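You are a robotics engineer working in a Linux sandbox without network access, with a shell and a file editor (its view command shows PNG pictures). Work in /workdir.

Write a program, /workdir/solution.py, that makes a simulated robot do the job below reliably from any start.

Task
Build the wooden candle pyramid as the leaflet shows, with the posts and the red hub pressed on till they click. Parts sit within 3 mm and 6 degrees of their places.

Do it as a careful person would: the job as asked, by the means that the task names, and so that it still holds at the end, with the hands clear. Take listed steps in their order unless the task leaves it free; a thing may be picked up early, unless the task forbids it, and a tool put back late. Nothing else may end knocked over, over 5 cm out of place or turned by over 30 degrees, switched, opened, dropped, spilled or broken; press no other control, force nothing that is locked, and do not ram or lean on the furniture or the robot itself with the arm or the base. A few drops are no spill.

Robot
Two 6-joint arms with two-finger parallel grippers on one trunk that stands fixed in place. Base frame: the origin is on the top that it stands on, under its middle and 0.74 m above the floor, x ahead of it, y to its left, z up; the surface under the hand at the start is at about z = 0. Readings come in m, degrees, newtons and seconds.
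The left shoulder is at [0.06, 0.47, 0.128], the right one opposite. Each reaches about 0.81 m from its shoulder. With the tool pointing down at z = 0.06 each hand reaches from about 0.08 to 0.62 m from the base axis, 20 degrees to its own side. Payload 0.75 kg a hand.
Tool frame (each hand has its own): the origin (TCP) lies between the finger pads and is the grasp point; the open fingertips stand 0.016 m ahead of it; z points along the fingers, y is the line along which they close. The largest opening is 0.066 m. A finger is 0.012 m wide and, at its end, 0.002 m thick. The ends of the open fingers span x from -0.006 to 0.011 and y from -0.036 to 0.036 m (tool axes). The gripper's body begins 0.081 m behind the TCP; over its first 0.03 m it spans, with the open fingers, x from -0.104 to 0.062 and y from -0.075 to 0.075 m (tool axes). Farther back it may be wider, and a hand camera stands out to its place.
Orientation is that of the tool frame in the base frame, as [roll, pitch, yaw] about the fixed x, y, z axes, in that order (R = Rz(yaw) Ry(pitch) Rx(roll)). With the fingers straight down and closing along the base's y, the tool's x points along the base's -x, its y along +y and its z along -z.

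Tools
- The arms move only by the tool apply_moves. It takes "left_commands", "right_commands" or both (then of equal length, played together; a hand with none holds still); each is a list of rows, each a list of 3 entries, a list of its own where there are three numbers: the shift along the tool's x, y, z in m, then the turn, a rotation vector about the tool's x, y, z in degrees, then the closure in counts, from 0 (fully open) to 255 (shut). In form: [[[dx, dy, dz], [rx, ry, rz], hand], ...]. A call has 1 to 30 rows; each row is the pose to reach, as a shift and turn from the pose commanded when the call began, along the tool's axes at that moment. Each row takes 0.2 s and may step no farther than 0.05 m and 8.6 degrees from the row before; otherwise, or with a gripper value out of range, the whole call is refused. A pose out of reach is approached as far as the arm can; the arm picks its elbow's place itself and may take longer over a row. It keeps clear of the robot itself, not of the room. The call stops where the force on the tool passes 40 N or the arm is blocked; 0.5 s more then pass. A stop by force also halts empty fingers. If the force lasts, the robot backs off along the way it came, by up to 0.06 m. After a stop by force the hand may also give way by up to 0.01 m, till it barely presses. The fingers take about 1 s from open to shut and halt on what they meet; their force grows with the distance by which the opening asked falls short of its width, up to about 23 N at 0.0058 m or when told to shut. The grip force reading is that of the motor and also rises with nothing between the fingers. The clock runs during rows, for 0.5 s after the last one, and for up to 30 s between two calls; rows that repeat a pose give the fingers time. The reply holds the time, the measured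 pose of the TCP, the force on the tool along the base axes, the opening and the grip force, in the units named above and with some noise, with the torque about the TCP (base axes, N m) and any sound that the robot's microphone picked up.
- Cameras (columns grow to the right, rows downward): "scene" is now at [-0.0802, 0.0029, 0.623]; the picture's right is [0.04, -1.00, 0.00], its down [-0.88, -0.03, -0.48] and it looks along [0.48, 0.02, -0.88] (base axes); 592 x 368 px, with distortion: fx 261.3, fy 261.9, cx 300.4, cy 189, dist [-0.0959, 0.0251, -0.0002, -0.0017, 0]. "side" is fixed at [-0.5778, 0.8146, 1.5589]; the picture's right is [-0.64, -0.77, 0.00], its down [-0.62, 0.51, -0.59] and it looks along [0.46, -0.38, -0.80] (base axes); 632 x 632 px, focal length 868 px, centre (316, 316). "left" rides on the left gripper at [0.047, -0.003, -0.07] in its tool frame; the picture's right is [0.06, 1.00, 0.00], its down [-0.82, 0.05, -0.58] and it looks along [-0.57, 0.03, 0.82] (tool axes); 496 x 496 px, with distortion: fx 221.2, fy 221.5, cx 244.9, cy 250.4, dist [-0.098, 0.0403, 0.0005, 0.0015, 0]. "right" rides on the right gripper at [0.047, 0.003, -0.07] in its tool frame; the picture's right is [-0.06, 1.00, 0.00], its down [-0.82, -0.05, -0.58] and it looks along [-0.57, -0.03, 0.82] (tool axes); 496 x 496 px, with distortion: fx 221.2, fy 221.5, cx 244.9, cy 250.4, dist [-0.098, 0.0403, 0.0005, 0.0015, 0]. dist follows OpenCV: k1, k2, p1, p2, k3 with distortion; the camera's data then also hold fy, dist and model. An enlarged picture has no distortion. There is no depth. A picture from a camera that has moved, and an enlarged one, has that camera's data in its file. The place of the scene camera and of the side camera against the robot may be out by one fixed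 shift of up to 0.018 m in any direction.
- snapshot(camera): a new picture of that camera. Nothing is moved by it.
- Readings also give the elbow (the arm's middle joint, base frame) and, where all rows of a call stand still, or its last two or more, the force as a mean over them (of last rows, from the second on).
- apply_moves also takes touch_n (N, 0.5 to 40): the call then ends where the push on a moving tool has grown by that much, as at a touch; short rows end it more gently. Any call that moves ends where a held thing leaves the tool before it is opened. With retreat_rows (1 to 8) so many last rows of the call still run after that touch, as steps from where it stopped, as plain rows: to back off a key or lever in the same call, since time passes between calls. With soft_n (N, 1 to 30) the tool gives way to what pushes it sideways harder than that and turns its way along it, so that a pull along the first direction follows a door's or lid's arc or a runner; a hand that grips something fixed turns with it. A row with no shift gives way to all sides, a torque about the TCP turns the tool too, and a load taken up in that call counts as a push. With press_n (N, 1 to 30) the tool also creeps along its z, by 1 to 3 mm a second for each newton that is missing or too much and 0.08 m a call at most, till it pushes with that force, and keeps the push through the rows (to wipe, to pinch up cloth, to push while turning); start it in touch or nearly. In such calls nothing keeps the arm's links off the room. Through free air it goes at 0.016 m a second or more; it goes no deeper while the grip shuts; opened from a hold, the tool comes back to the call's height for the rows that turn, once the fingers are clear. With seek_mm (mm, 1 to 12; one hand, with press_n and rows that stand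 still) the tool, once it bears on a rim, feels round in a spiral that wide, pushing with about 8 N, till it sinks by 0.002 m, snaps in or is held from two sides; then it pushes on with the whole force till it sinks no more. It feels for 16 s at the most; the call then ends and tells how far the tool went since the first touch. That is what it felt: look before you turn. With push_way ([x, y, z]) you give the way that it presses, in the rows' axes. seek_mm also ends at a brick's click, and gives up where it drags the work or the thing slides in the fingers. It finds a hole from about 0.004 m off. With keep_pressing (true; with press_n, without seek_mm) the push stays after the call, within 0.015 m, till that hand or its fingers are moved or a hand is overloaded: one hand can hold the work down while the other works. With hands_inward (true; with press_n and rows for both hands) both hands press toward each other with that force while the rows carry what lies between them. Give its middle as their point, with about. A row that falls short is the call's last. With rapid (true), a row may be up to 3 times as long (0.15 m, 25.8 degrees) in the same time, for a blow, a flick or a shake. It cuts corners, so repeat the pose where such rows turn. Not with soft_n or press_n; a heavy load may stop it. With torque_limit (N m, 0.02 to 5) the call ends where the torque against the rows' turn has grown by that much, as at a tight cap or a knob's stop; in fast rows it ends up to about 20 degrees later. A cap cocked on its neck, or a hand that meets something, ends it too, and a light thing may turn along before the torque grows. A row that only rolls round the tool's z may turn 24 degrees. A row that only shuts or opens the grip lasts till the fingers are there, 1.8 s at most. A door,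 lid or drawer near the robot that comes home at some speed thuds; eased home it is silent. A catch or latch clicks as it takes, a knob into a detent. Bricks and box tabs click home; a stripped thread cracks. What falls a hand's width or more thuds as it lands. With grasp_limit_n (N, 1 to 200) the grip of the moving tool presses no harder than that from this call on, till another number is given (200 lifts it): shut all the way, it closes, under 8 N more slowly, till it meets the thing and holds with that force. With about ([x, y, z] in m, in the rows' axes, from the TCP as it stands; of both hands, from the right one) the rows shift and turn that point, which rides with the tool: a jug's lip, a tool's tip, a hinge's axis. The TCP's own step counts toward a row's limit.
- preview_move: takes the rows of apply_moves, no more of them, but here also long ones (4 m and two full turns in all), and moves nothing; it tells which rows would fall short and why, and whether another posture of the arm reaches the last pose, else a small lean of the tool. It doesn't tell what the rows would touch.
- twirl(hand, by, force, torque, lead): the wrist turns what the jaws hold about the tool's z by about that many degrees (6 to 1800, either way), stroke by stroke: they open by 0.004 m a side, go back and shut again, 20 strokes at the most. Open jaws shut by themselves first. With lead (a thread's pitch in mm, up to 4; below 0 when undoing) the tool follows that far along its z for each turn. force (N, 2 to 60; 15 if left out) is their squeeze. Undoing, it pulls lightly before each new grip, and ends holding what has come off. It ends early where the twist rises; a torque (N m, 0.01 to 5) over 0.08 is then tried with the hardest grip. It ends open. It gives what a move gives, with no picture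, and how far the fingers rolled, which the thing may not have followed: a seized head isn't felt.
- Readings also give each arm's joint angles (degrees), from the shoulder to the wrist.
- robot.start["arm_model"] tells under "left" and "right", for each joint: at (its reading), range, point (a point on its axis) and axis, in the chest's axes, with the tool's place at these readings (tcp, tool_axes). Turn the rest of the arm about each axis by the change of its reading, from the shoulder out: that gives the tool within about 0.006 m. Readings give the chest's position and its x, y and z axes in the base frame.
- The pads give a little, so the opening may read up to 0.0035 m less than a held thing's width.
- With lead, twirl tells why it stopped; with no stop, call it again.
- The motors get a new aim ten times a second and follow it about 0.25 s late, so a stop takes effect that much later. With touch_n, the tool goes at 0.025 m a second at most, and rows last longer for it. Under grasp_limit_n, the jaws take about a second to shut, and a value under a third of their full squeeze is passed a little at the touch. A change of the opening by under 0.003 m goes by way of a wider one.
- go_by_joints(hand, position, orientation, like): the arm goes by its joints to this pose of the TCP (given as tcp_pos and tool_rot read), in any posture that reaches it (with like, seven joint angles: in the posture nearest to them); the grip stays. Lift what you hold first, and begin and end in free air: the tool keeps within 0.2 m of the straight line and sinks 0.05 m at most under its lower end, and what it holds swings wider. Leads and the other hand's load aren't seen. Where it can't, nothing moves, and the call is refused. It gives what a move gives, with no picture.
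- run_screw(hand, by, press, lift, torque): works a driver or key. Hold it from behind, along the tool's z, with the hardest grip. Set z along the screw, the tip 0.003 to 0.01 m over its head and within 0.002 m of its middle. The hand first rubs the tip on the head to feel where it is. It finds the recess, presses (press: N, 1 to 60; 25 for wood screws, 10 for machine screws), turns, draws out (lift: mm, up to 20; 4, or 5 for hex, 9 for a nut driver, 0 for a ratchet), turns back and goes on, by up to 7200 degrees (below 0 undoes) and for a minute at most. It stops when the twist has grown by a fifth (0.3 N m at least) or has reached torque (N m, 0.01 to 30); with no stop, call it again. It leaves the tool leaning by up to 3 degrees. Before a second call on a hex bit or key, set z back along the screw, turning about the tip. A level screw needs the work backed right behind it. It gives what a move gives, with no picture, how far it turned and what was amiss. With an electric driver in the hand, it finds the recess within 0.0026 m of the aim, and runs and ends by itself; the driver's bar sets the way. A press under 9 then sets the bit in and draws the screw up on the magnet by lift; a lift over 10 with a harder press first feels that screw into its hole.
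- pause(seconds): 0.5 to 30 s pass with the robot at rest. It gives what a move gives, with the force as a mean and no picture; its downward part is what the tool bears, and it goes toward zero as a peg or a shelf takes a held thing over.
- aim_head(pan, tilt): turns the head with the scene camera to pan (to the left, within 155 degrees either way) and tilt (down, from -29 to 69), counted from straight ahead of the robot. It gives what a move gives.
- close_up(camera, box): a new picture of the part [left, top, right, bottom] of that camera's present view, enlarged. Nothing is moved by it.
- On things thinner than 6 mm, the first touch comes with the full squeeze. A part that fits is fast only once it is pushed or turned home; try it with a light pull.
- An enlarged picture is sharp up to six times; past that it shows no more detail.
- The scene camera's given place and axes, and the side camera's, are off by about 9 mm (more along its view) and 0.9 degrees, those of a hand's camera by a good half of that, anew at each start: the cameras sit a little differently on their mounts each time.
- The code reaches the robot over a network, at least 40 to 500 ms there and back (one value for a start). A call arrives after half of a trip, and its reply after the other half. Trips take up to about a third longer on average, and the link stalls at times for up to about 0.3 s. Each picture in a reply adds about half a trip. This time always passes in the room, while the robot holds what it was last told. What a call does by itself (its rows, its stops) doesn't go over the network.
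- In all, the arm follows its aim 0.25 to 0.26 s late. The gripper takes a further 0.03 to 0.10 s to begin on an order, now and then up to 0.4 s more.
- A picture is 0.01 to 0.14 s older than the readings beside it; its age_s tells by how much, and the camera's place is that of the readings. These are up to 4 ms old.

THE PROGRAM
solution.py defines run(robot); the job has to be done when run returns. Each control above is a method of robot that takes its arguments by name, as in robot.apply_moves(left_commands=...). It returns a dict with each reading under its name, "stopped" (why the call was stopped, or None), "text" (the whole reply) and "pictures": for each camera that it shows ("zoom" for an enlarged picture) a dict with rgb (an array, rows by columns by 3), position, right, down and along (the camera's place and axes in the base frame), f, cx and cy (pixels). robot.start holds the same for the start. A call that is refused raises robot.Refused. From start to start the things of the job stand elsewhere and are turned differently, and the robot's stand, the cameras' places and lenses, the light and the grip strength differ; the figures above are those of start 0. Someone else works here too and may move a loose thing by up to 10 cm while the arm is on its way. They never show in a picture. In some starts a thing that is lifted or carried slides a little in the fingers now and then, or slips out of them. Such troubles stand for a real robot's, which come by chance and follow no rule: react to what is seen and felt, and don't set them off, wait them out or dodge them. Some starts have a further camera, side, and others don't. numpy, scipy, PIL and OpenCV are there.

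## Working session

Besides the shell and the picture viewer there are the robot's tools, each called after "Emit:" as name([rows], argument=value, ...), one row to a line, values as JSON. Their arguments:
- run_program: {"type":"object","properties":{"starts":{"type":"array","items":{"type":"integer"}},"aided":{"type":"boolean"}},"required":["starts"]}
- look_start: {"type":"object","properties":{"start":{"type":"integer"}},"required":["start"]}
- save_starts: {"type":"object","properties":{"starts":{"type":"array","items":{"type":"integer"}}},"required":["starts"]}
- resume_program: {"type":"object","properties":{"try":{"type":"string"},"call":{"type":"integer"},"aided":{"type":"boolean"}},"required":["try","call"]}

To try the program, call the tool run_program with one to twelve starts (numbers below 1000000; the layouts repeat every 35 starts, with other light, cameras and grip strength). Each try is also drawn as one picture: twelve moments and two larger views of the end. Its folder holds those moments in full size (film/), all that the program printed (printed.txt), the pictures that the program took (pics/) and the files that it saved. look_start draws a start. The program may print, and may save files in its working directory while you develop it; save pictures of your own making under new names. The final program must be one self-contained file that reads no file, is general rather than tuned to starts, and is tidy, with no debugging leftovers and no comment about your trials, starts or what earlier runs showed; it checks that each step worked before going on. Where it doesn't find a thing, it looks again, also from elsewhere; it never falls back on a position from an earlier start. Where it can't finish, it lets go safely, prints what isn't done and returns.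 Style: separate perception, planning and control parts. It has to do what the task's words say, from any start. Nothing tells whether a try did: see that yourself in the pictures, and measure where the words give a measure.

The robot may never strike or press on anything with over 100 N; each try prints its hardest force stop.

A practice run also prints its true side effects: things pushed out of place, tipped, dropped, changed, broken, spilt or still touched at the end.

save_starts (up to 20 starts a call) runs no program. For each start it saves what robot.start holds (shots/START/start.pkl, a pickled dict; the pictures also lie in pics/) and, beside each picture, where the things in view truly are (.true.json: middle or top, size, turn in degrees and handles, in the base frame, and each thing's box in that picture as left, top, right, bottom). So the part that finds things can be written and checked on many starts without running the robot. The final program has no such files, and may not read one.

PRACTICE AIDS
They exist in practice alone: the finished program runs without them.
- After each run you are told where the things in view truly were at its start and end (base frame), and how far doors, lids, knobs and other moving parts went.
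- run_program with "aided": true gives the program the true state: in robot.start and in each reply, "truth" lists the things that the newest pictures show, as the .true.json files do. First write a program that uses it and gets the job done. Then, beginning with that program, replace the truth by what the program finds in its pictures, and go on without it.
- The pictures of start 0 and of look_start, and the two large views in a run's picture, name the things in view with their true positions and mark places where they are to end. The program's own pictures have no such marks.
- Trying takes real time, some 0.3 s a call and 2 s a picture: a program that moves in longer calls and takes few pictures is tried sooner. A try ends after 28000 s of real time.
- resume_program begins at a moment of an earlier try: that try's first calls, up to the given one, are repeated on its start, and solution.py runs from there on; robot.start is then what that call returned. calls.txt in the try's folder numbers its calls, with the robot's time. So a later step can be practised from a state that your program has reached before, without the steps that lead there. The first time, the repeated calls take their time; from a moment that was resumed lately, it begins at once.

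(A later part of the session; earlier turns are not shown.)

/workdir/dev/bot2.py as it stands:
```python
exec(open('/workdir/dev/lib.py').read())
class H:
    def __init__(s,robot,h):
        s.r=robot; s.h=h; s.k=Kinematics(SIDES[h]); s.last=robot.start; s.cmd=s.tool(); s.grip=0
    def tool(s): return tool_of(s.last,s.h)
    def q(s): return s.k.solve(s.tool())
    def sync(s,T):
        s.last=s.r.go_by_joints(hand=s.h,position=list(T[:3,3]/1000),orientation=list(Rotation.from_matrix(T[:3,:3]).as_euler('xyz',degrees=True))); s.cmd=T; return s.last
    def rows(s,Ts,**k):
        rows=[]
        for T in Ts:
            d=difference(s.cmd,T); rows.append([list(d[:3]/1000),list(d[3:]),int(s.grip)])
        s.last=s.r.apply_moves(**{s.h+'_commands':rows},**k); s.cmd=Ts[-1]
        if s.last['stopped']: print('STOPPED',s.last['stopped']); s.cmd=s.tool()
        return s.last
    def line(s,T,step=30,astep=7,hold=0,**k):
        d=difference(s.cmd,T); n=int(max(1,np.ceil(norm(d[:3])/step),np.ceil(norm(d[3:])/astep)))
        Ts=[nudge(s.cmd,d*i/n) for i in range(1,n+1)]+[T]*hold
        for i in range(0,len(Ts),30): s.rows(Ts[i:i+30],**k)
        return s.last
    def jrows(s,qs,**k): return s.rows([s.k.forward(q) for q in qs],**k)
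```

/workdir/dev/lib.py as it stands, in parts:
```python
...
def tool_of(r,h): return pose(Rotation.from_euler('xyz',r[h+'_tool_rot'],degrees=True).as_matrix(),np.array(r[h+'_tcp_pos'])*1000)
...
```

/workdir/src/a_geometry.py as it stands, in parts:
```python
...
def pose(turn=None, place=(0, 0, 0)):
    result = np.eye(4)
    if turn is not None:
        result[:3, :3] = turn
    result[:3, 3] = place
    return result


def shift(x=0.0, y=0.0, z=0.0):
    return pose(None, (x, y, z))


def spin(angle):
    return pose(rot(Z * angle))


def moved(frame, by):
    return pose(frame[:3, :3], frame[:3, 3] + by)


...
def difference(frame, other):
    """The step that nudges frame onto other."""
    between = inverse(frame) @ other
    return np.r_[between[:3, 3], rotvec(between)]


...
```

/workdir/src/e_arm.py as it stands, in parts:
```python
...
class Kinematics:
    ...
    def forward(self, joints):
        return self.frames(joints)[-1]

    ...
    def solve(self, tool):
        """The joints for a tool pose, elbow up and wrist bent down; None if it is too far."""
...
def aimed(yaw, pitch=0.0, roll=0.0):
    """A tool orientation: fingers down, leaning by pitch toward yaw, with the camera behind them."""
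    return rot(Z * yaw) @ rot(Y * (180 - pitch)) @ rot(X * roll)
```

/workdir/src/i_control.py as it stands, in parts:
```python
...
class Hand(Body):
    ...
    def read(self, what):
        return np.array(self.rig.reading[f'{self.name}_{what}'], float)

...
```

Emit:
run_program(starts=[0], aided=true)

```text
start 0: the program crashed; ended at 283 s after 128 calls; force stops 0; side effects: pyramid bar is still touched; picture: runs/018_start0/film.png
truly, at the start (base frame, m): pyramid base middle [0.394, -0.011, 0.016], turned -68.0 degrees; turntable middle [0.498, -0.279, 0.076], turned -177.0 degrees; wooden snowman middle [0.282, -0.396, 0.025], turned 106.0 degrees; wooden snowman middle [0.134, 0.05, 0.025], turned 170.0 degrees; wooden snowman middle [0.241, -0.255, 0.025], turned -145.0 degrees; small red candle middle [0.472, -0.178, 0.028], turned -52.0 degrees; small red candle middle [0.179, 0.044, 0.028], turned -81.0 degrees; red crossbar middle [0.255, 0.41, 0.006], turned -165.0 degrees; wooden vane middle [0.266, 0.544, 0.006], turned -34.0 degrees; wooden vane middle [0.145, 0.254, 0.006], turned 170.0 degrees; wooden vane middle [0.369, 0.343, 0.02], turned -180.0 degrees; wooden vane middle [0.266, 0.196, 0.006], turned 114.0 degrees; wooden vane middle [0.503, 0.31, 0.006], turned -126.0 degrees; wooden vane middle [0.494, 0.209, 0.006], turned 152.0 degrees; turned post middle [0.231, -0.109, 0.061], turned -92.0 degrees; turned post middle [0.508, -0.381, 0.061], turned -85.0 degrees
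truly, at the end (base frame, m): pyramid base middle [0.394, -0.011, 0.016], turned -68.0 degrees; turntable middle [0.394, -0.011, 0.095], turned -147.0 degrees; wooden snowman middle [0.282, -0.396, 0.025], turned 106.0 degrees; wooden snowman middle [0.134, 0.05, 0.025], turned 170.0 degrees; wooden snowman middle [0.241, -0.255, 0.025], turned -145.0 degrees; small red candle middle [0.318, -0.042, 0.046], turned -28.0 degrees; small red candle middle [0.179, 0.044, 0.028], turned -81.0 degrees; red crossbar middle [0.256, 0.411, 0.043], turned -165.0 degrees; wooden vane middle [0.266, 0.544, 0.006], turned -34.0 degrees; wooden vane middle [0.145, 0.254, 0.006], turned 170.0 degrees; wooden vane middle [0.369, 0.343, 0.02], turned -180.0 degrees; wooden vane middle [0.266, 0.196, 0.006], turned 114.0 degrees; wooden vane middle [0.503, 0.31, 0.006], turned -126.0 degrees; wooden vane middle [0.494, 0.209, 0.006], turned 152.0 degrees; turned post middle [0.367, 0.058, 0.077], turned -138.0 degrees; turned post middle [0.422, -0.079, 0.077], turned -48.0 degrees
Traceback (most recent call last):
  File "solution.py", line 14, in run
    seat=max([shift(z=PLATE_TOP+POST_SHOULDER)@spin(a) for a in (0,180)],key=lambda s:e.space(L).room_at(moved(e.base.world()@s,Z*60)@inverse(bar.frame))-.01*abs((L.kinematics.solve(e.base.world()@s@inverse(bar.frame)))[5]))
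  File "solution.py", line 14, in <lambda>
    seat=max([shift(z=PLATE_TOP+POST_SHOULDER)@spin(a) for a in (0,180)],key=lambda s:e.space(L).room_at(moved(e.base.world()@s,Z*60)@inverse(bar.frame))-.01*abs((L.kinematics.solve(e.base.world()@s@inverse(bar.frame)))[5]))
                                                                                                                                                                  ~~~~~~~~~~~~~~~~~~~~~~~~~~~~~~~~~~~~~~~~~~~~~~~~~~~~~~~~~^^^
TypeError: 'NoneType' object is not subscriptable
```

```bash
cd /workdir; tail -n +20 $(ls -d runs/* | tail -1)/log.txt | grep -v "fit .* sup 0\.[789].* sur [01]\." | cut -c1-170
```

```text
  options 22 of 36
go right [ 475.79 -287.08   92.94] [ 24.8    7.1  113.42  -4.85  29.65   8.38] room 25 15.9 vias 2 2.3s
  at 20  [ 0.76 -0.3  -0.34] [0.06 0.1  0.04] F [1.4 0.5 3.1] gap 39.7 0.0
  at 22 near [ 0.85  1.54 -0.04] [-0.14  0.06 -0.13] F [-5.9 -3.6  0.7] gap 39.7 0.0
  at 24 grasp [-0.2   1.28  0.08] [-0.19 -0.01  0.34] F [-6.  -2.   1.6] gap 39.7 0.0
  at 25 closed [1.3  2.25 1.11] [ 0.35 -0.44  0.48] F [-2.1 -0.2  1.9] gap 11.4 22.6
  at 26 lifted [0. 0. 0.] [0. 0. 0.] F [ 0.2 -0.4 -5. ] gap 11.4 22.6
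  in hand [ -0.85  -0.52  54.5  167.01  27.17 -45.59] tilt 0.4087861008423814
  options 18 of 36
go right [393.38 -11.04 115.97] [54.92 24.65 82.36 -3.85 42.63  7.07] room 25 25 vias 3 3.1s
  at 28  [ 0.5  -0.02 -0.26] [ 0.28 -0.2   0.44] F [1.4 1.8 2.8] gap 11.4 23.2
  align 31 0 [ 1.39 -1.33  0.19 -0.06  0.16 -0.  ] sd [0.35 0.35 0.26 0.23 0.39 0.4 ] [ 1.  1.  1. -1. -1.  1.]
  align 32 1 [-2.01 -0.06  0.47  0.18  0.    0.  ] sd [0.37 0.37 0.28 0.23 0.39 0.4 ] [ 1.  1.  1. -1. -1.  1.]
  align 33 2 [ 0.69 -0.24  0.85  0.19 -0.11  0.  ] sd [0.38 0.37 0.28 0.23 0.4  0.4 ] [ 1.  1.  1. -1. -1.  1.]
  push 34 9 -> [0.07 0.8  9.12] 0.2 F [1.6 1.6 2.3] 11.4 None
  push 35 -2 -> [ 0.79  1.77 -0.23] 0.4 F [ 0.4 -0.4  7. ] 11.4 None
  fit 11 right turntable sup 0.57 n 259 sur 0.4 [ 0.05  0.02 -0.02  0.06 -0.02  0.01] 0.2s
  seated [ -0.45   0.08  -0.04  -0.26  -1.07 -79.56]
  at 38 opened [0. 0. 0.] [0. 0. 0.] F [-3.  -5.4  0.6] gap 40.4 0.0
  fit 14 right turntable sup 0.90 n 255 sur 2.3 [-2.06 -1.11  5.   -0.57  1.43  0.12] 0.3s
  placed [ -0.45  -0.2   18.78  -0.03  -0.47 -79.53]
  TRUTH turntable [394. -11.  95.] -147.0 0
===== post
  options 34 of 36
go right [ 223.09 -122.7    98.89] [ 65.89  -1.47 119.9   -3.03  41.71   7.8 ] room 12.4 8.6 vias 3 1.4s
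  at 42  [ 1.9  -0.68 -0.29] [-0.23 -0.12 -0.17] F [-0.6  0.8  2.4] gap 35.4 0.0
  fit 15 right post sup 0.94 n 214 sur 2.1 [ 0.84 -2.31 -0.71  0.27 -0.03  0.13] 0.3s
  at 44 near [1.25 0.27 1.08] [ 0.    0.01 -0.12] F [0.1 0.8 2.6] gap 35.4 0.1
  at 46 grasp [ 0.23 -0.32 -0.01] [-0.04  0.18 -0.04] F [-0.3  0.5  2.9] gap 35.4 0.1
  at 47 closed [ 0.94 -0.18 -0.4 ] [ 0.04 -0.09 -0.1 ] F [0.4 0.1 5.2] gap 13.6 22.7
  at 48 lifted [0. 0. 0.] [0. 0. 0.] F [ 1.2 -0.1 -5.3] gap 13.6 23.5
  in hand [   0.64   -0.36   56.09 -167.46   41.82   29.36] tilt 0.27051328975642863
  options 2 of 36
go right [365.57  56.55 114.56] [ 64.92  48.93  36.82 -15.72  81.96  52.11] room 25 24.8 vias 1 0.3s
  at 50  [-1.45  0.06 -2.73] [-0.55 -0.13  0.12] F [ -6.6 -13.7  -3.2] gap 13.6 22.9
  align 53 0 [-2.31  1.68 -3.1  -0.01 -0.04  0.  ] sd [0.56 0.29 0.49 0.26 0.35 2.03] [ 1.  1.  1. -1. -1.  1.]
  align 54 1 [-1.14  0.14 -0.41  0.14  0.08  0.  ] sd [0.56 0.3  0.5  0.26 0.35 2.03] [ 1.  1.  1. -1. -1.  1.]
  align 55 2 [ 0.17 -0.69 -0.61  0.02  0.16 -0.  ] sd [0.56 0.31 0.5  0.26 0.35 2.03] [ 1.  1.  1. -1. -1.  1.]
  push 56 9 -> [ 1.89 -0.26 11.15] 0.4 F [0.1 1.5 4.6] 13.6 None
  push 57 2 -> [1.42 0.38 3.46] 0.5 F [1.1 2.3 3.2] 13.6 None
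  push 58 -1 -> [1.42 0.42 0.45] 0.5 F [1.2 3.  3.8] 13.6 None
  TEXT 59 ['heard: snap']
  push 59 -4 -> [ 1.23  0.53 -0.75] 0.5 F [0.4 3.  8.9] 13.6 None
  seated [  0.16   1.22  -0.49   0.43  -0.07 -69.75]
  at 62 opened [0. 0. 0.] [0. 0. 0.] F [-2.2 -3.1  0.8] gap 36.7 0.1
  placed [-74.59   0.22  15.05   0.22  -0.1  -69.76]
  TRUTH turned post [367.  58.  77.] -138.0 0
  TRUTH turned post [ 508. -381.   61.] -85.0 0
===== post
  options 33 of 36
go right [ 492.42 -383.75   98.89] [ 11.52   8.27 107.34  -0.74  44.4    1.95] room 8.5 9.6 vias 3 2.5s
  at 67  [ 2.2  -0.32  1.99] [ 0.   -0.23  0.38] F [ 1.2 -0.3  3.2] gap 36.7 0.0
  at 69 near [ 2.25 -0.68  1.66] [-0.17  0.    0.1 ] F [-0.2  0.6  1.7] gap 36.7 0.1
  at 71 grasp [ 0.64 -0.18  0.19] [-0.1   0.24  0.15] F [-0.8 -0.1  2.5] gap 36.7 0.1
  at 72 closed [ 1.08  1.17 -0.58] [ 0.36 -0.08  0.23] F [1.9 0.1 4.9] gap 13.8 22.8
  at 73 lifted [0. 0. 0.] [0. 0. 0.] F [ 0.   0.8 -5.4] gap 13.8 23.0
  in hand [  -0.15    1.24   54.84 -122.23  111.51   21.72] tilt 0.29281791455770956
  options 16 of 36
go right [420.59 -80.15 113.33] [47.16 23.35 81.83  0.23 54.94  0.19] room 25 25 vias 2 2.2s
  at 75  [-0.34  0.41  0.14] [0.02 0.15 0.37] F [1.  1.3 2.5] gap 13.8 22.9
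  align 78 0 [-0.09  0.33  1.41  0.11 -0.2   0.  ] sd [0.29 0.45 0.41 0.35 0.22 2.02] [ 1.  1.  1.  1. -1.  1.]
  push 79 9 -> [-0.32  0.68 11.01] 0.2 F [0.9 1.9 5.3] 13.8 None
  push 80 2 -> [-0.38  0.35  2.79] 0.2 F [2.4 2.2 2.6] 13.8 None
  push 81 -1 -> [0.41 0.95 1.07] 0.3 F [0.1 1.2 6.2] 13.8 None
  TEXT 82 ['heard: snap']
  push 82 -4 -> [ 0.48  0.86 -0.04] 0.3 F [-1.1 -2.6 12.3] 13.6 None
  seated [-0.27  0.29  0.28  0.09  0.19 20.65]
  at 85 opened [0. 0. 0.] [0. 0. 0.] F [ 0.2 -0.4  2.1] gap 35.9 0.2
  fit 34 right post sup 0.88 n 172 sur 2.2 [ 1.51  0.6   5.68  0.43 -0.29  0.02] 1.9s
  placed [73.35  0.16 16.53  0.07 -0.1  20.21]
  TRUTH turned post [367.  58.  77.] -138.0 0
  TRUTH turned post [422. -79.  77.] -48.0 0
===== candle
  options 28 of 36
go right [ 459.36 -188.61   86.77] [34.38 17.37 96.62  2.66 46.12 -7.12] room 4.9 19.5 vias 2 2.2s
  at 89  [-0.62 -0.32  0.98] [-0.13  0.11  0.13] F [1.3 0.1 3.7] gap 31.6 0.2
  at 91 near [ 1.19 -0.17  1.38] [-0.2   0.02 -0.1 ] F [ 1.1 -0.5  3.7] gap 31.6 0.0
  at 93 grasp [-0.91 -1.57 -1.04] [-0.2   0.28 -0.27] F [-1.2 -1.   2.5] gap 31.6 0.1
  at 94 closed [-0.53 -0.2  -1.27] [-0.01  0.04 -0.25] F [0.5 0.4 5.1] gap 12.7 23.1
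  at 95 lifted [0. 0. 0.] [0. 0. 0.] F [ 0.5 -0.3 -3.8] gap 12.7 22.8
  in hand [  -0.02   -1.73   42.69 -118.47  114.86   20.21] tilt 0.520255073479865
  options 20 of 36
go right [315.55 -43.95 102.15] [58.47 17.91 92.53  1.87 50.05 -5.95] room 25 25 vias 2 1.8s
  at 97  [1.87 0.18 0.36] [ 0.27 -0.32  0.04] F [-4.  -6.5 -0.3] gap 12.7 22.7
  align 100 0 [-0.63 -0.54 -1.43  0.02  0.14 -0.  ] sd [0.25 0.34 0.5  0.78 0.21 2.02] [ 1.  1.  1.  1. -1.  1.]
  align 101 1 [-1.19 -2.65  0.57 -0.01 -0.05  0.  ] sd [0.27 0.35 0.5  0.78 0.22 2.02] [ 1.  1.  1.  1. -1.  1.]
  align 102 2 [0.46 0.68 0.86 0.03 0.01 0.  ] sd [0.29 0.37 0.51 0.78 0.22 2.02] [ 1.  1.  1.  1. -1.  1.]
  align 103 3 [ 0.56  0.74 -1.26  0.08  0.09  0.  ] sd [0.3  0.37 0.51 0.78 0.22 2.02] [ 1.  1.  1.  1. -1.  1.]
  push 104 7 -> [0.68 0.87 6.6 ] 0.3 F [1.2 1.5 2.5] 12.7 None
  push 105 3 -> [0.55 1.16 3.49] 0.4 F [0.8 1.7 3.4] 12.7 None
  push 106 0 -> [0.38 1.11 0.37] 0.4 F [1.6 1.5 3.5] 12.7 None
  push 107 -3 -> [ 0.43  1.04 -1.84] 0.4 F [0.2 0.5 6.4] 12.7 None
  seated [-0.7   0.57 -2.12  0.24  0.31 39.8 ]
  at 110 opened [0. 0. 0.] [0. 0. 0.] F [-0.3  0.9  1. ] gap 31.5 0.0
  placed [ -0.82 -81.65  16.95  -0.39  -0.38  39.82]
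  TRUTH small red candle [318. -42.  46.] -28.0 0
  TRUTH small red candle [179.  44.  28.] -81.0 0
go right [ 350. -420.  235.] [  9.49 -18.81 108.7    0.44  80.12  -2.55] room 13.9 25 vias 1 0.3s
  at 113  [-1.66 -0.53  1.11] [ 0.06 -0.42  0.3 ] F [6.3 1.7 2.7] gap 31.5 0.1
go left [281.88   8.15 170.46] [-69.3   25.73  65.98  12.98  80.65 -60.15] room 25 25 vias 1 0.3s
  at 114  [-1.47  0.37 -0.06] [ 0.32  0.14 -0.01] F [-3.6  9.4 -1.5] gap 56.0 0.2
offsets [ 0.08 -0.01  0.06 -0.38  0.63  0.73]
go left [307.37 111.3  170.46] [-55.41  -4.21 113.16  -0.    36.05   0.  ] room 25 25 vias 1 0.2s
  at 116  [-0.73  0.44  0.64] [-0.   -0.19 -0.02] F [ 3.3 -7.4  0.1] gap 56.0 0.2
offsets [ 0.17 -0.19  0.34 -0.46  0.46  0.87]
go left [412.86  98.47 170.46] [-41.52  25.73  65.98 -12.98  80.65  60.15] room 25 25 vias 1 0.1s
  at 118  [-0.45 -0.45  0.14] [-0.1  -0.14 -0.17] F [-7.8  6.7 -3.4] gap 56.0 0.0
offsets [ 0.22 -0.21  0.33 -0.47  0.46  0.92]
===== bar
  options 2 of 2
go left [236.66 405.09  63.01] [-36.74 -33.39 155.73  21.53  47.02 -65.05] room 25 25 vias 1 0.2s
  at 121  [ 0.89 -0.43  0.7 ] [-0.12 -0.27  0.07] F [ 3.3 -4.4  1.2] gap 39.8 0.1
  fit 48 left crossbar sup 1.00 n 208 sur 1.1 [ 1.74 -0.61 -0.56  0.03 -0.07 -0.81] 0.1s
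  at 123 near [-0.5  -0.95  0.54] [-0.02 -0.14 -0.24] F [ 0.2 -0.3  3.8] gap 39.8 0.0
  at 125 grasp [ 0.18  0.22 -0.25] [-0.01 -0.07  0.12] F [ 0.  -1.7  3.9] gap 39.8 0.0
  at 126 closed [-0.03  0.61 -0.45] [0.06 0.05 0.06] F [ 1.3 -2.4  4.8] gap 21.7 23.2
  at 127 lifted [0. 0. 0.] [0. 0. 0.] F [ 0.4 -0.9 -5.8] gap 21.7 23.4
  fit 50 left crossbar sup 1.00 n 170 sur 0.6 [ 0.25 -0.66 -0.1  -0.38  0.15  0.04] 0.2s
  in hand [   3.18   -0.1    20.38 -177.02   -0.11   30.92] tilt 0.12096219703858883
REAL 403 cpu 59 {'go_by_joints': (2, 2), 'apply_moves': (81, 270), 'close_up': (45, 75)}
```

```bash
cd /workdir; cp solution.py dev/s_full1.py; cat > solution.py <<'E'
exec(open('/workdir/dev/bot2.py').read())
def run(robot):
    h,sg='right',-1
    b=H(robot,'left'); b.sync(pose(aimed(0),(300,400,230)))
    a=H(robot,h)
    T=pose(aimed(55,25),(392,-12,180)); r=a.sync(T); q0=a.k.solve(T)
    f=open('log.txt','w'); rng=np.random.default_rng(0)
    def show(tag,r,q=q0):
        t=tool_of(r,h); G=a.k.forward(q)
        print(tag,a.k.solve(t)-q,'xyz',difference(shift(*G[:3,3])@spin(55),t)[:3],'rot',difference(G,t)[3:],file=f)
    B=q0-np.array([.5,1,2,-1,-2.5,1])
    for i in range(8): show('same ',a.jrows([B,B,B,q0,q0]))
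    for i in range(8): q=q0+rng.normal(0,.03,6); show('tiny ',a.jrows([B,B,B,q,q]),q)
    for i in range(8): q=q0+rng.normal(0,.2,6); show('small',a.jrows([B,B,B,q,q]),q)
    for i in range(6): show('long ',a.jrows([B,B,B]+[q0]*8))
    U=moved(T,Z*20)
    for i in range(8): show('trans',a.rows([U,U,U,T,T]))
    for i in range(8): V=moved(T,rng.normal(0,1,3)); show('tr+- ',a.rows([moved(V,[3,-3,20])]*3+[V,V]),a.k.solve(V))
    C=q0-np.array([2,3,5,-4,-7,4])
    for i in range(8): q=q0+rng.normal(0,.2,6); show('big  ',a.jrows([(C+q0)/2,C,C,C,q,q],rapid=True),q)
E
```

```text
(no output)
```

Emit:
run_program(starts=[0,3,5], aided=true)

```text
start 0: the program ran to its end; ended at 111 s after 56 calls; force stops 0; side effects: none; picture: runs/019_start0/film.png
truly, at the start (base frame, m): pyramid base middle [0.394, -0.011, 0.016], turned -68.0 degrees; turntable middle [0.498, -0.279, 0.076], turned -177.0 degrees; wooden snowman middle [0.282, -0.396, 0.025], turned 106.0 degrees; wooden snowman middle [0.134, 0.05, 0.025], turned 170.0 degrees; wooden snowman middle [0.241, -0.255, 0.025], turned -145.0 degrees; small red candle middle [0.472, -0.178, 0.028], turned -52.0 degrees; small red candle middle [0.179, 0.044, 0.028], turned -81.0 degrees; red crossbar middle [0.255, 0.41, 0.006], turned -165.0 degrees; wooden vane middle [0.266, 0.544, 0.006], turned -34.0 degrees; wooden vane middle [0.145, 0.254, 0.006], turned 170.0 degrees; wooden vane middle [0.369, 0.343, 0.02], turned -180.0 degrees; wooden vane middle [0.266, 0.196, 0.006], turned 114.0 degrees; wooden vane middle [0.503, 0.31, 0.006], turned -126.0 degrees; wooden vane middle [0.494, 0.209, 0.006], turned 152.0 degrees; turned post middle [0.231, -0.109, 0.061], turned -92.0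 degrees; turned post middle [0.508, -0.381, 0.061], turned -85.0 degrees
truly, at the end (base frame, m): pyramid base middle [0.394, -0.011, 0.016], turned -68.0 degrees; turntable middle [0.498, -0.279, 0.076], turned -177.0 degrees; wooden snowman middle [0.282, -0.396, 0.025], turned 106.0 degrees; wooden snowman middle [0.134, 0.05, 0.025], turned 170.0 degrees; wooden snowman middle [0.241, -0.255, 0.025], turned -145.0 degrees; small red candle middle [0.472, -0.178, 0.028], turned -52.0 degrees; small red candle middle [0.179, 0.044, 0.028], turned -81.0 degrees; red crossbar middle [0.255, 0.41, 0.006], turned -165.0 degrees; wooden vane middle [0.266, 0.544, 0.006], turned -34.0 degrees; wooden vane middle [0.145, 0.254, 0.006], turned 170.0 degrees; wooden vane middle [0.369, 0.343, 0.02], turned -180.0 degrees; wooden vane middle [0.266, 0.196, 0.006], turned 114.0 degrees; wooden vane middle [0.503, 0.31, 0.006], turned -126.0 degrees; wooden vane middle [0.494, 0.209, 0.006], turned 152.0 degrees; turned post middle [0.231, -0.109, 0.061], turned -92.0 degrees; turned post middle [0.508, -0.381, 0.061], turned -85.0 degrees

start 3: the program ran to its end; ended at 102 s after 56 calls; force stops 0; side effects: none; picture: runs/019_start3/film.png
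truly, at the start (base frame, m): pyramid base middle [0.331, -0.063, 0.016], turned -88.0 degrees; turntable middle [0.431, -0.263, 0.076], turned -6.0 degrees; wooden snowman middle [0.438, -0.43, 0.025], turned -104.0 degrees; wooden snowman middle [0.516, -0.27, 0.025], turned 99.0 degrees; wooden snowman middle [0.278, -0.387, 0.025], turned 106.0 degrees; small red candle middle [0.403, -0.35, 0.028], turned 125.0 degrees; small red candle middle [0.297, -0.289, 0.028], turned 122.0 degrees; red crossbar middle [0.275, 0.159, 0.006], turned -90.0 degrees; wooden vane middle [0.502, 0.411, 0.006], turned 67.0 degrees; wooden vane middle [0.388, 0.448, 0.006], turned 62.0 degrees; wooden vane middle [0.285, 0.347, 0.006], turned 106.0 degrees; wooden vane middle [0.369, 0.193, 0.02], turned -180.0 degrees; wooden vane middle [0.493, 0.164, 0.006], turned -58.0 degrees; wooden vane middle [0.161, 0.151, 0.006], turned 125.0 degrees; turned post middle [0.245, -0.315, 0.061], turned -87.0 degrees; turned post middle [0.505, -0.463, 0.061], turned -88.0 degrees
truly, at the end (base frame, m): pyramid base middle [0.331, -0.063, 0.016], turned -88.0 degrees; turntable middle [0.431, -0.263, 0.076], turned -6.0 degrees; wooden snowman middle [0.438, -0.43, 0.025], turned -104.0 degrees; wooden snowman middle [0.516, -0.27, 0.025], turned 99.0 degrees; wooden snowman middle [0.278, -0.387, 0.025], turned 106.0 degrees; small red candle middle [0.403, -0.35, 0.028], turned 125.0 degrees; small red candle middle [0.297, -0.289, 0.028], turned 122.0 degrees; red crossbar middle [0.275, 0.159, 0.006], turned -90.0 degrees; wooden vane middle [0.502, 0.411, 0.006], turned 67.0 degrees; wooden vane middle [0.388, 0.448, 0.006], turned 62.0 degrees; wooden vane middle [0.285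, 0.347, 0.006], turned 106.0 degrees; wooden vane middle [0.369, 0.193, 0.02], turned -180.0 degrees; wooden vane middle [0.493, 0.164, 0.006], turned -58.0 degrees; wooden vane middle [0.161, 0.151, 0.006], turned 125.0 degrees; turned post middle [0.245, -0.315, 0.061], turned -87.0 degrees; turned post middle [0.505, -0.463, 0.061], turned -88.0 degrees

start 5: the program ran to its end; ended at 98 s after 56 calls; force stops 0; side effects: none; picture: runs/019_start5/film.png
truly, at the start (base frame, m): pyramid base middle [0.34, 0.023, 0.016], turned -90.0 degrees; turntable middle [0.392, -0.172, 0.076], turned 84.0 degrees; wooden snowman middle [0.172, -0.112, 0.025], turned 2.0 degrees; wooden snowman middle [0.253, -0.277, 0.025], turned 160.0 degrees; wooden snowman middle [0.211, -0.425, 0.025], turned -96.0 degrees; small red candle middle [0.183, -0.042, 0.028], turned -98.0 degrees; small red candle middle [0.225, -0.143, 0.028], turned -108.0 degrees; red crossbar middle [0.276, 0.27, 0.006], turned -94.0 degrees; wooden vane middle [0.205, 0.455, 0.006], turned -142.0 degrees; wooden vane middle [0.148, 0.305, 0.006], turned -159.0 degrees; wooden vane middle [0.503, 0.492, 0.006], turned 71.0 degrees; wooden vane middle [0.11, 0.117, 0.006], turned 159.0 degrees; wooden vane middle [0.483, 0.283, 0.006], turned 47.0 degrees; wooden vane middle [0.364, 0.215, 0.02], turned -174.0 degrees; turned post middle [0.315, -0.257, 0.061], turned -66.0 degrees; turned post middle [0.415, -0.409, 0.061], turned -64.0 degrees
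truly, at the end (base frame, m): pyramid base middle [0.34, 0.023, 0.016], turned -90.0 degrees; turntable middle [0.392, -0.172, 0.076], turned 84.0 degrees; wooden snowman middle [0.172, -0.112, 0.025], turned 2.0 degrees; wooden snowman middle [0.253, -0.277, 0.025], turned 160.0 degrees; wooden snowman middle [0.211, -0.425, 0.025], turned -96.0 degrees; small red candle middle [0.183, -0.042, 0.028], turned -98.0 degrees; small red candle middle [0.225, -0.143, 0.028], turned -108.0 degrees; red crossbar middle [0.276, 0.27, 0.006], turned -94.0 degrees; wooden vane middle [0.205, 0.455, 0.006], turned -142.0 degrees; wooden vane middle [0.148, 0.305, 0.006], turned -159.0 degrees; wooden vane middle [0.503, 0.492, 0.006], turned 71.0 degrees; wooden vane middle [0.11, 0.117, 0.006], turned 159.0 degrees; wooden vane middle [0.483, 0.283, 0.006], turned 47.0 degrees; wooden vane middle [0.364, 0.215, 0.02], turned -174.0 degrees; turned post middle [0.315, -0.257, 0.061], turned -66.0 degrees; turned post middle [0.415, -0.409, 0.061], turned -64.0 degrees
```

```bash
cd /workdir; ls -ld --time-style=full-iso runs/019*/ runs/019*/log.txt solution.py; cat runs/019_start0/log.txt
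```

```text
drwxr-xr-x 4 agent agent 4096 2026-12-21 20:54:48.954821648 +0000 runs/019_start0/
-rw-r--r-- 1 agent agent 4878 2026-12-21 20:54:38.394821648 +0000 runs/019_start0/log.txt
drwxr-xr-x 4 agent agent 4096 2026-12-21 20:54:39.426821648 +0000 runs/019_start3/
-rw-r--r-- 1 agent agent 4992 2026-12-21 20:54:28.026821648 +0000 runs/019_start3/log.txt
drwxr-xr-x 4 agent agent 4096 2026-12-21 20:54:38.758821648 +0000 runs/019_start5/
-rw-r--r-- 1 agent agent 4947 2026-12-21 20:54:25.646821648 +0000 runs/019_start5/log.txt
-rw-r--r-- 1 agent agent 1127 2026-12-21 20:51:55.682821648 +0000 solution.py
same  [ 0.13  0.36 -0.1  -0.19  0.53  0.21] xyz [-1.02  0.75 -3.7 ] rot [ 0.1  0.8 -0. ]
same  [ 0.11  0.37  0.2  -0.13  0.03  0.06] xyz [-0.46  0.66 -5.  ] rot [ 0.06  0.6  -0.09]
same  [-0.13  0.63 -0.71  0.33  0.88 -0.17] xyz [ 0.17 -0.25 -2.8 ] rot [-0.26  0.8   0.09]
same  [-0.12  0.65 -0.04  0.37  0.4  -0.29] xyz [-0.58 -0.04 -6.7 ] rot [-0.3  1.   0. ]
same  [-0.03  0.62  0.55  0.1   0.04 -0.08] xyz [-1.5   0.05 -9.8 ] rot [-0.1  1.2  0. ]
same  [-0.07  0.62 -0.08  0.12  0.56 -0.13] xyz [-0.99 -0.33 -6.4 ] rot [-0.1  1.1  0. ]
same  [-0.1   0.62 -0.38  0.02  0.76 -0.1 ] xyz [-0.59 -0.9  -4.7 ] rot [-0.  1.  0.]
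same  [ 0.05  0.63 -0.07  0.01  0.24 -0.06] xyz [ 0.02  0.5  -6.1 ] rot [-0.04  0.8  -0.09]
tiny  [-0.07  0.61  0.16  0.05  0.23 -0.19] xyz [-0.78 -0.48 -7.43] rot [-0.04  1.   -0.1 ]
tiny  [-0.25  0.56  0.16  0.45  0.2  -0.39] xyz [-0.73 -1.03 -6.89] rot [-0.32  0.91  0.05]
tiny  [-0.    0.62  0.15 -0.09  0.09 -0.19] xyz [-0.27 -0.3  -7.24] rot [ 0.07  0.86 -0.23]
tiny  [-0.07  0.73 -0.63  0.24  0.6  -0.28] xyz [ 0.88  0.08 -3.85] rot [-0.2   0.69 -0.11]
tiny  [-0.15  0.73 -0.3   0.3   0.31 -0.25] xyz [ 0.66 -0.61 -5.64] rot [-0.21  0.73  0.03]
tiny  [-0.17  0.76 -0.36  0.29  0.31 -0.34] xyz [ 0.9  -0.84 -5.58] rot [-0.2   0.71 -0.04]
tiny  [-0.32  0.8  -0.1   0.43  0.34 -0.57] xyz [-0.08 -1.8  -7.64] rot [-0.27  1.02 -0.08]
tiny  [-0.12  0.76  0.28 -0.07  0.07 -0.38] xyz [-0.62 -1.39 -9.55] rot [ 0.09  1.12 -0.29]
small [-0.21  0.39  0.21  0.33  0.27 -0.41] xyz [-1.29 -1.01 -5.62] rot [-0.22  0.86 -0.06]
small [-0.01  0.65  0.28  0.25  0.26 -0.21] xyz [-1.24  0.75 -8.6 ] rot [-0.25  1.17 -0.07]
small [-0.11  0.74  0.14  0.    0.24 -0.  ] xyz [-0.63 -1.05 -8.58] rot [0.02 1.12 0.11]
small [-0.23  0.22  0.62  0.38 -0.15 -0.49] xyz [-1.53 -1.03 -6.12] rot [-0.26  0.69 -0.11]
small [ 0.07  0.69  0.18 -0.13  0.02  0.05] xyz [-0.12  0.3  -7.97] rot [ 0.07  0.89 -0.07]
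small [-0.23  0.37  0.03  0.55  0.25 -0.64] xyz [-0.6  -0.53 -4.2 ] rot [-0.41  0.63 -0.17]
small [-0.17  0.67 -0.42  0.05  0.57 -0.23] xyz [ 0.19 -1.56 -4.61] rot [ 0.02  0.81 -0.05]
small [-0.3   0.48 -0.1   0.25  0.14 -0.49] xyz [ 0.26 -2.17 -4.29] rot [-0.11  0.52 -0.1 ]
long  [-0.12  0.75  0.25 -0.08 -0.   -0.08] xyz [-0.25 -1.39 -9.1 ] rot [ 0.1  1.  -0. ]
long  [-0.28  0.78 -0.05  0.29  0.18 -0.31] xyz [ 0.24 -1.91 -7.6 ] rot [-0.16  0.9   0.09]
long  [-0.1   0.8  -0.41  0.2   0.61 -0.1 ] xyz [ 0.15 -0.39 -6.1 ] rot [-0.16  1.    0.09]
long  [-0.2   0.82  0.47  0.18 -0.19 -0.27] xyz [ -0.38  -1.37 -11.  ] rot [-0.1  1.1  0. ]
long  [-0.31  0.78 -0.15  0.18  0.47 -0.28] xyz [-0.36 -2.45 -7.4 ] rot [-0.06  1.1   0.09]
long  [-0.06  0.8  -0.15  0.01  0.25 -0.06] xyz [ 0.4  -0.57 -7.3 ] rot [ 0.   0.9 -0. ]
trans [ 0.    0.84 -0.04 -0.07  0.29  0.12] xyz [-0.11 -0.2  -8.5 ] rot [0.04 1.1  0.09]
trans [ 0.03  0.81  0.16 -0.08  0.12  0.15] xyz [-0.28  0.05 -9.3 ] rot [0.04 1.1  0.09]
trans [ 0.03  0.84  0.17 -0.08  0.19  0.14] xyz [-0.5   0.02 -9.7 ] rot [0.04 1.2  0.09]
trans [ 0.03  0.86 -0.   -0.08  0.24  0.15] xyz [-0.06  0.08 -8.8 ] rot [0.04 1.1  0.09]
trans [ 0.04  0.8   0.13 -0.09  0.17  0.16] xyz [-0.34  0.13 -9.  ] rot [0.04 1.1  0.09]
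trans [ 0.04  0.85 -0.25 -0.08  0.4   0.16] xyz [ 0.3   0.09 -7.3 ] rot [0.04 1.   0.09]
trans [ 0.04  0.86  0.2  -0.09  0.34  0.16] xyz [ -1.06   0.11 -10.3 ] rot [0.04 1.4  0.09]
trans [ 0.03  0.86  0.18 -0.08  0.16  0.15] xyz [-0.42  0.07 -9.9 ] rot [0.04 1.2  0.09]
tr+-  [ 0.04  0.84  0.01 -0.04  0.05  0.05] xyz [ 0.5   0.3  -8.46] rot [ 0.   0.9 -0. ]
tr+-  [-0.13  0.94 -0.12 -0.01  0.17 -0.03] xyz [ 0.64 -1.26 -8.79] rot [0.04 1.   0.09]
tr+-  [-0.17  1.1  -0.55  0.05  0.55 -0.18] xyz [ 1.05 -1.54 -7.97] rot [0.  1.1 0. ]
tr+-  [-0.11  1.15 -0.14  0.03  0.18 -0.12] xyz [  0.83  -0.98 -10.72] rot [0.  1.2 0. ]
tr+-  [-0.23  1.07 -0.57  0.08  0.6  -0.25] xyz [ 0.92 -1.98 -7.62] rot [0.  1.1 0. ]
tr+-  [-0.17  0.85 -0.03  0.05  0.39 -0.19] xyz [-0.43 -1.51 -8.7 ] rot [0.  1.2 0. ]
tr+-  [-0.05  0.85 -0.02 -0.    0.38 -0.06] xyz [-0.41 -0.54 -8.72] rot [0.  1.2 0. ]
tr+-  [-0.14  0.55 -0.02  0.05  0.37 -0.16] xyz [-0.63 -1.27 -5.86] rot [-0.   0.9  0. ]
big   [-0.15  0.95 -0.95  0.13  0.75 -0.41] xyz [ 1.67 -1.07 -4.07] rot [-0.08  0.73 -0.21]
big   [-0.29  0.44 -0.54  0.51  0.78 -0.8 ] xyz [-0.28 -1.25 -1.86] rot [-0.35  0.67 -0.31]
big   [0.17 0.43 0.01 0.2  0.02 0.07] xyz [ 0.26  2.28 -4.31] rot [-0.25  0.46  0.01]
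big   [ 0.22  0.95 -1.02  0.13  0.89  0.23] xyz [ 1.52  2.54 -3.81] rot [-0.22  0.81  0.09]
big   [ 0.07  0.21  0.06  0.12  0.14 -0.23] xyz [-0.43  1.11 -2.71] rot [-0.15  0.41 -0.23]
big   [ 0.02  0.45 -0.3  -0.02  0.61  0.13] xyz [-0.51  0.1  -3.28] rot [-0.    0.75  0.11]
big   [ 0.07  0.    0.41  0.15  0.03 -0.04] xyz [-1.47  1.15 -2.84] rot [-0.17  0.44 -0.03]
big   [-0.1   0.6  -0.38  0.29  0.45 -0.21] xyz [ 0.35 -0.14 -4.01] rot [-0.23  0.67  0.02]
```

```bash
cd /workdir; ls; wc -l src/* dev/*.py
```

```text
dev
pics
runs
shots
solution.py
src
start0
   116 src/a_geometry.py
   147 src/b_solids.py
   144 src/c_parts.py
   209 src/d_vision.py
    55 src/e_arm.py
    99 src/f_belief.py
   131 src/g_eyes.py
    98 src/h_space.py
   159 src/i_control.py
    21 dev/bot2.py
     8 dev/colors0.py
    57 dev/devlib.py
   131 dev/exp.py
    30 dev/lib.py
   114 dev/models0.py
    11 dev/mont.py
    19 dev/plot.py
    33 dev/s_full1.py
    15 dev/t1.py
    15 dev/t10.py
     5 dev/t2.py
    50 dev/t3.py
    55 dev/t4.py
    14 dev/t5.py
    33 dev/t6.py
     8 dev/t7.py
    56 dev/t8.py
    17 dev/t9.py
    29 dev/u1.py
    22 dev/u2.py
    29 dev/u3.py
    29 dev/u4.py
     3 dev/u5.py
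    37 dev/u6.py
     5 dev/u7.py
    13 dev/u8.py
    10 dev/u9.py
     7 dev/v1.py
     6 dev/v2.py
     6 dev/v3.py
    25 dev/v4.py
  2071 total
```

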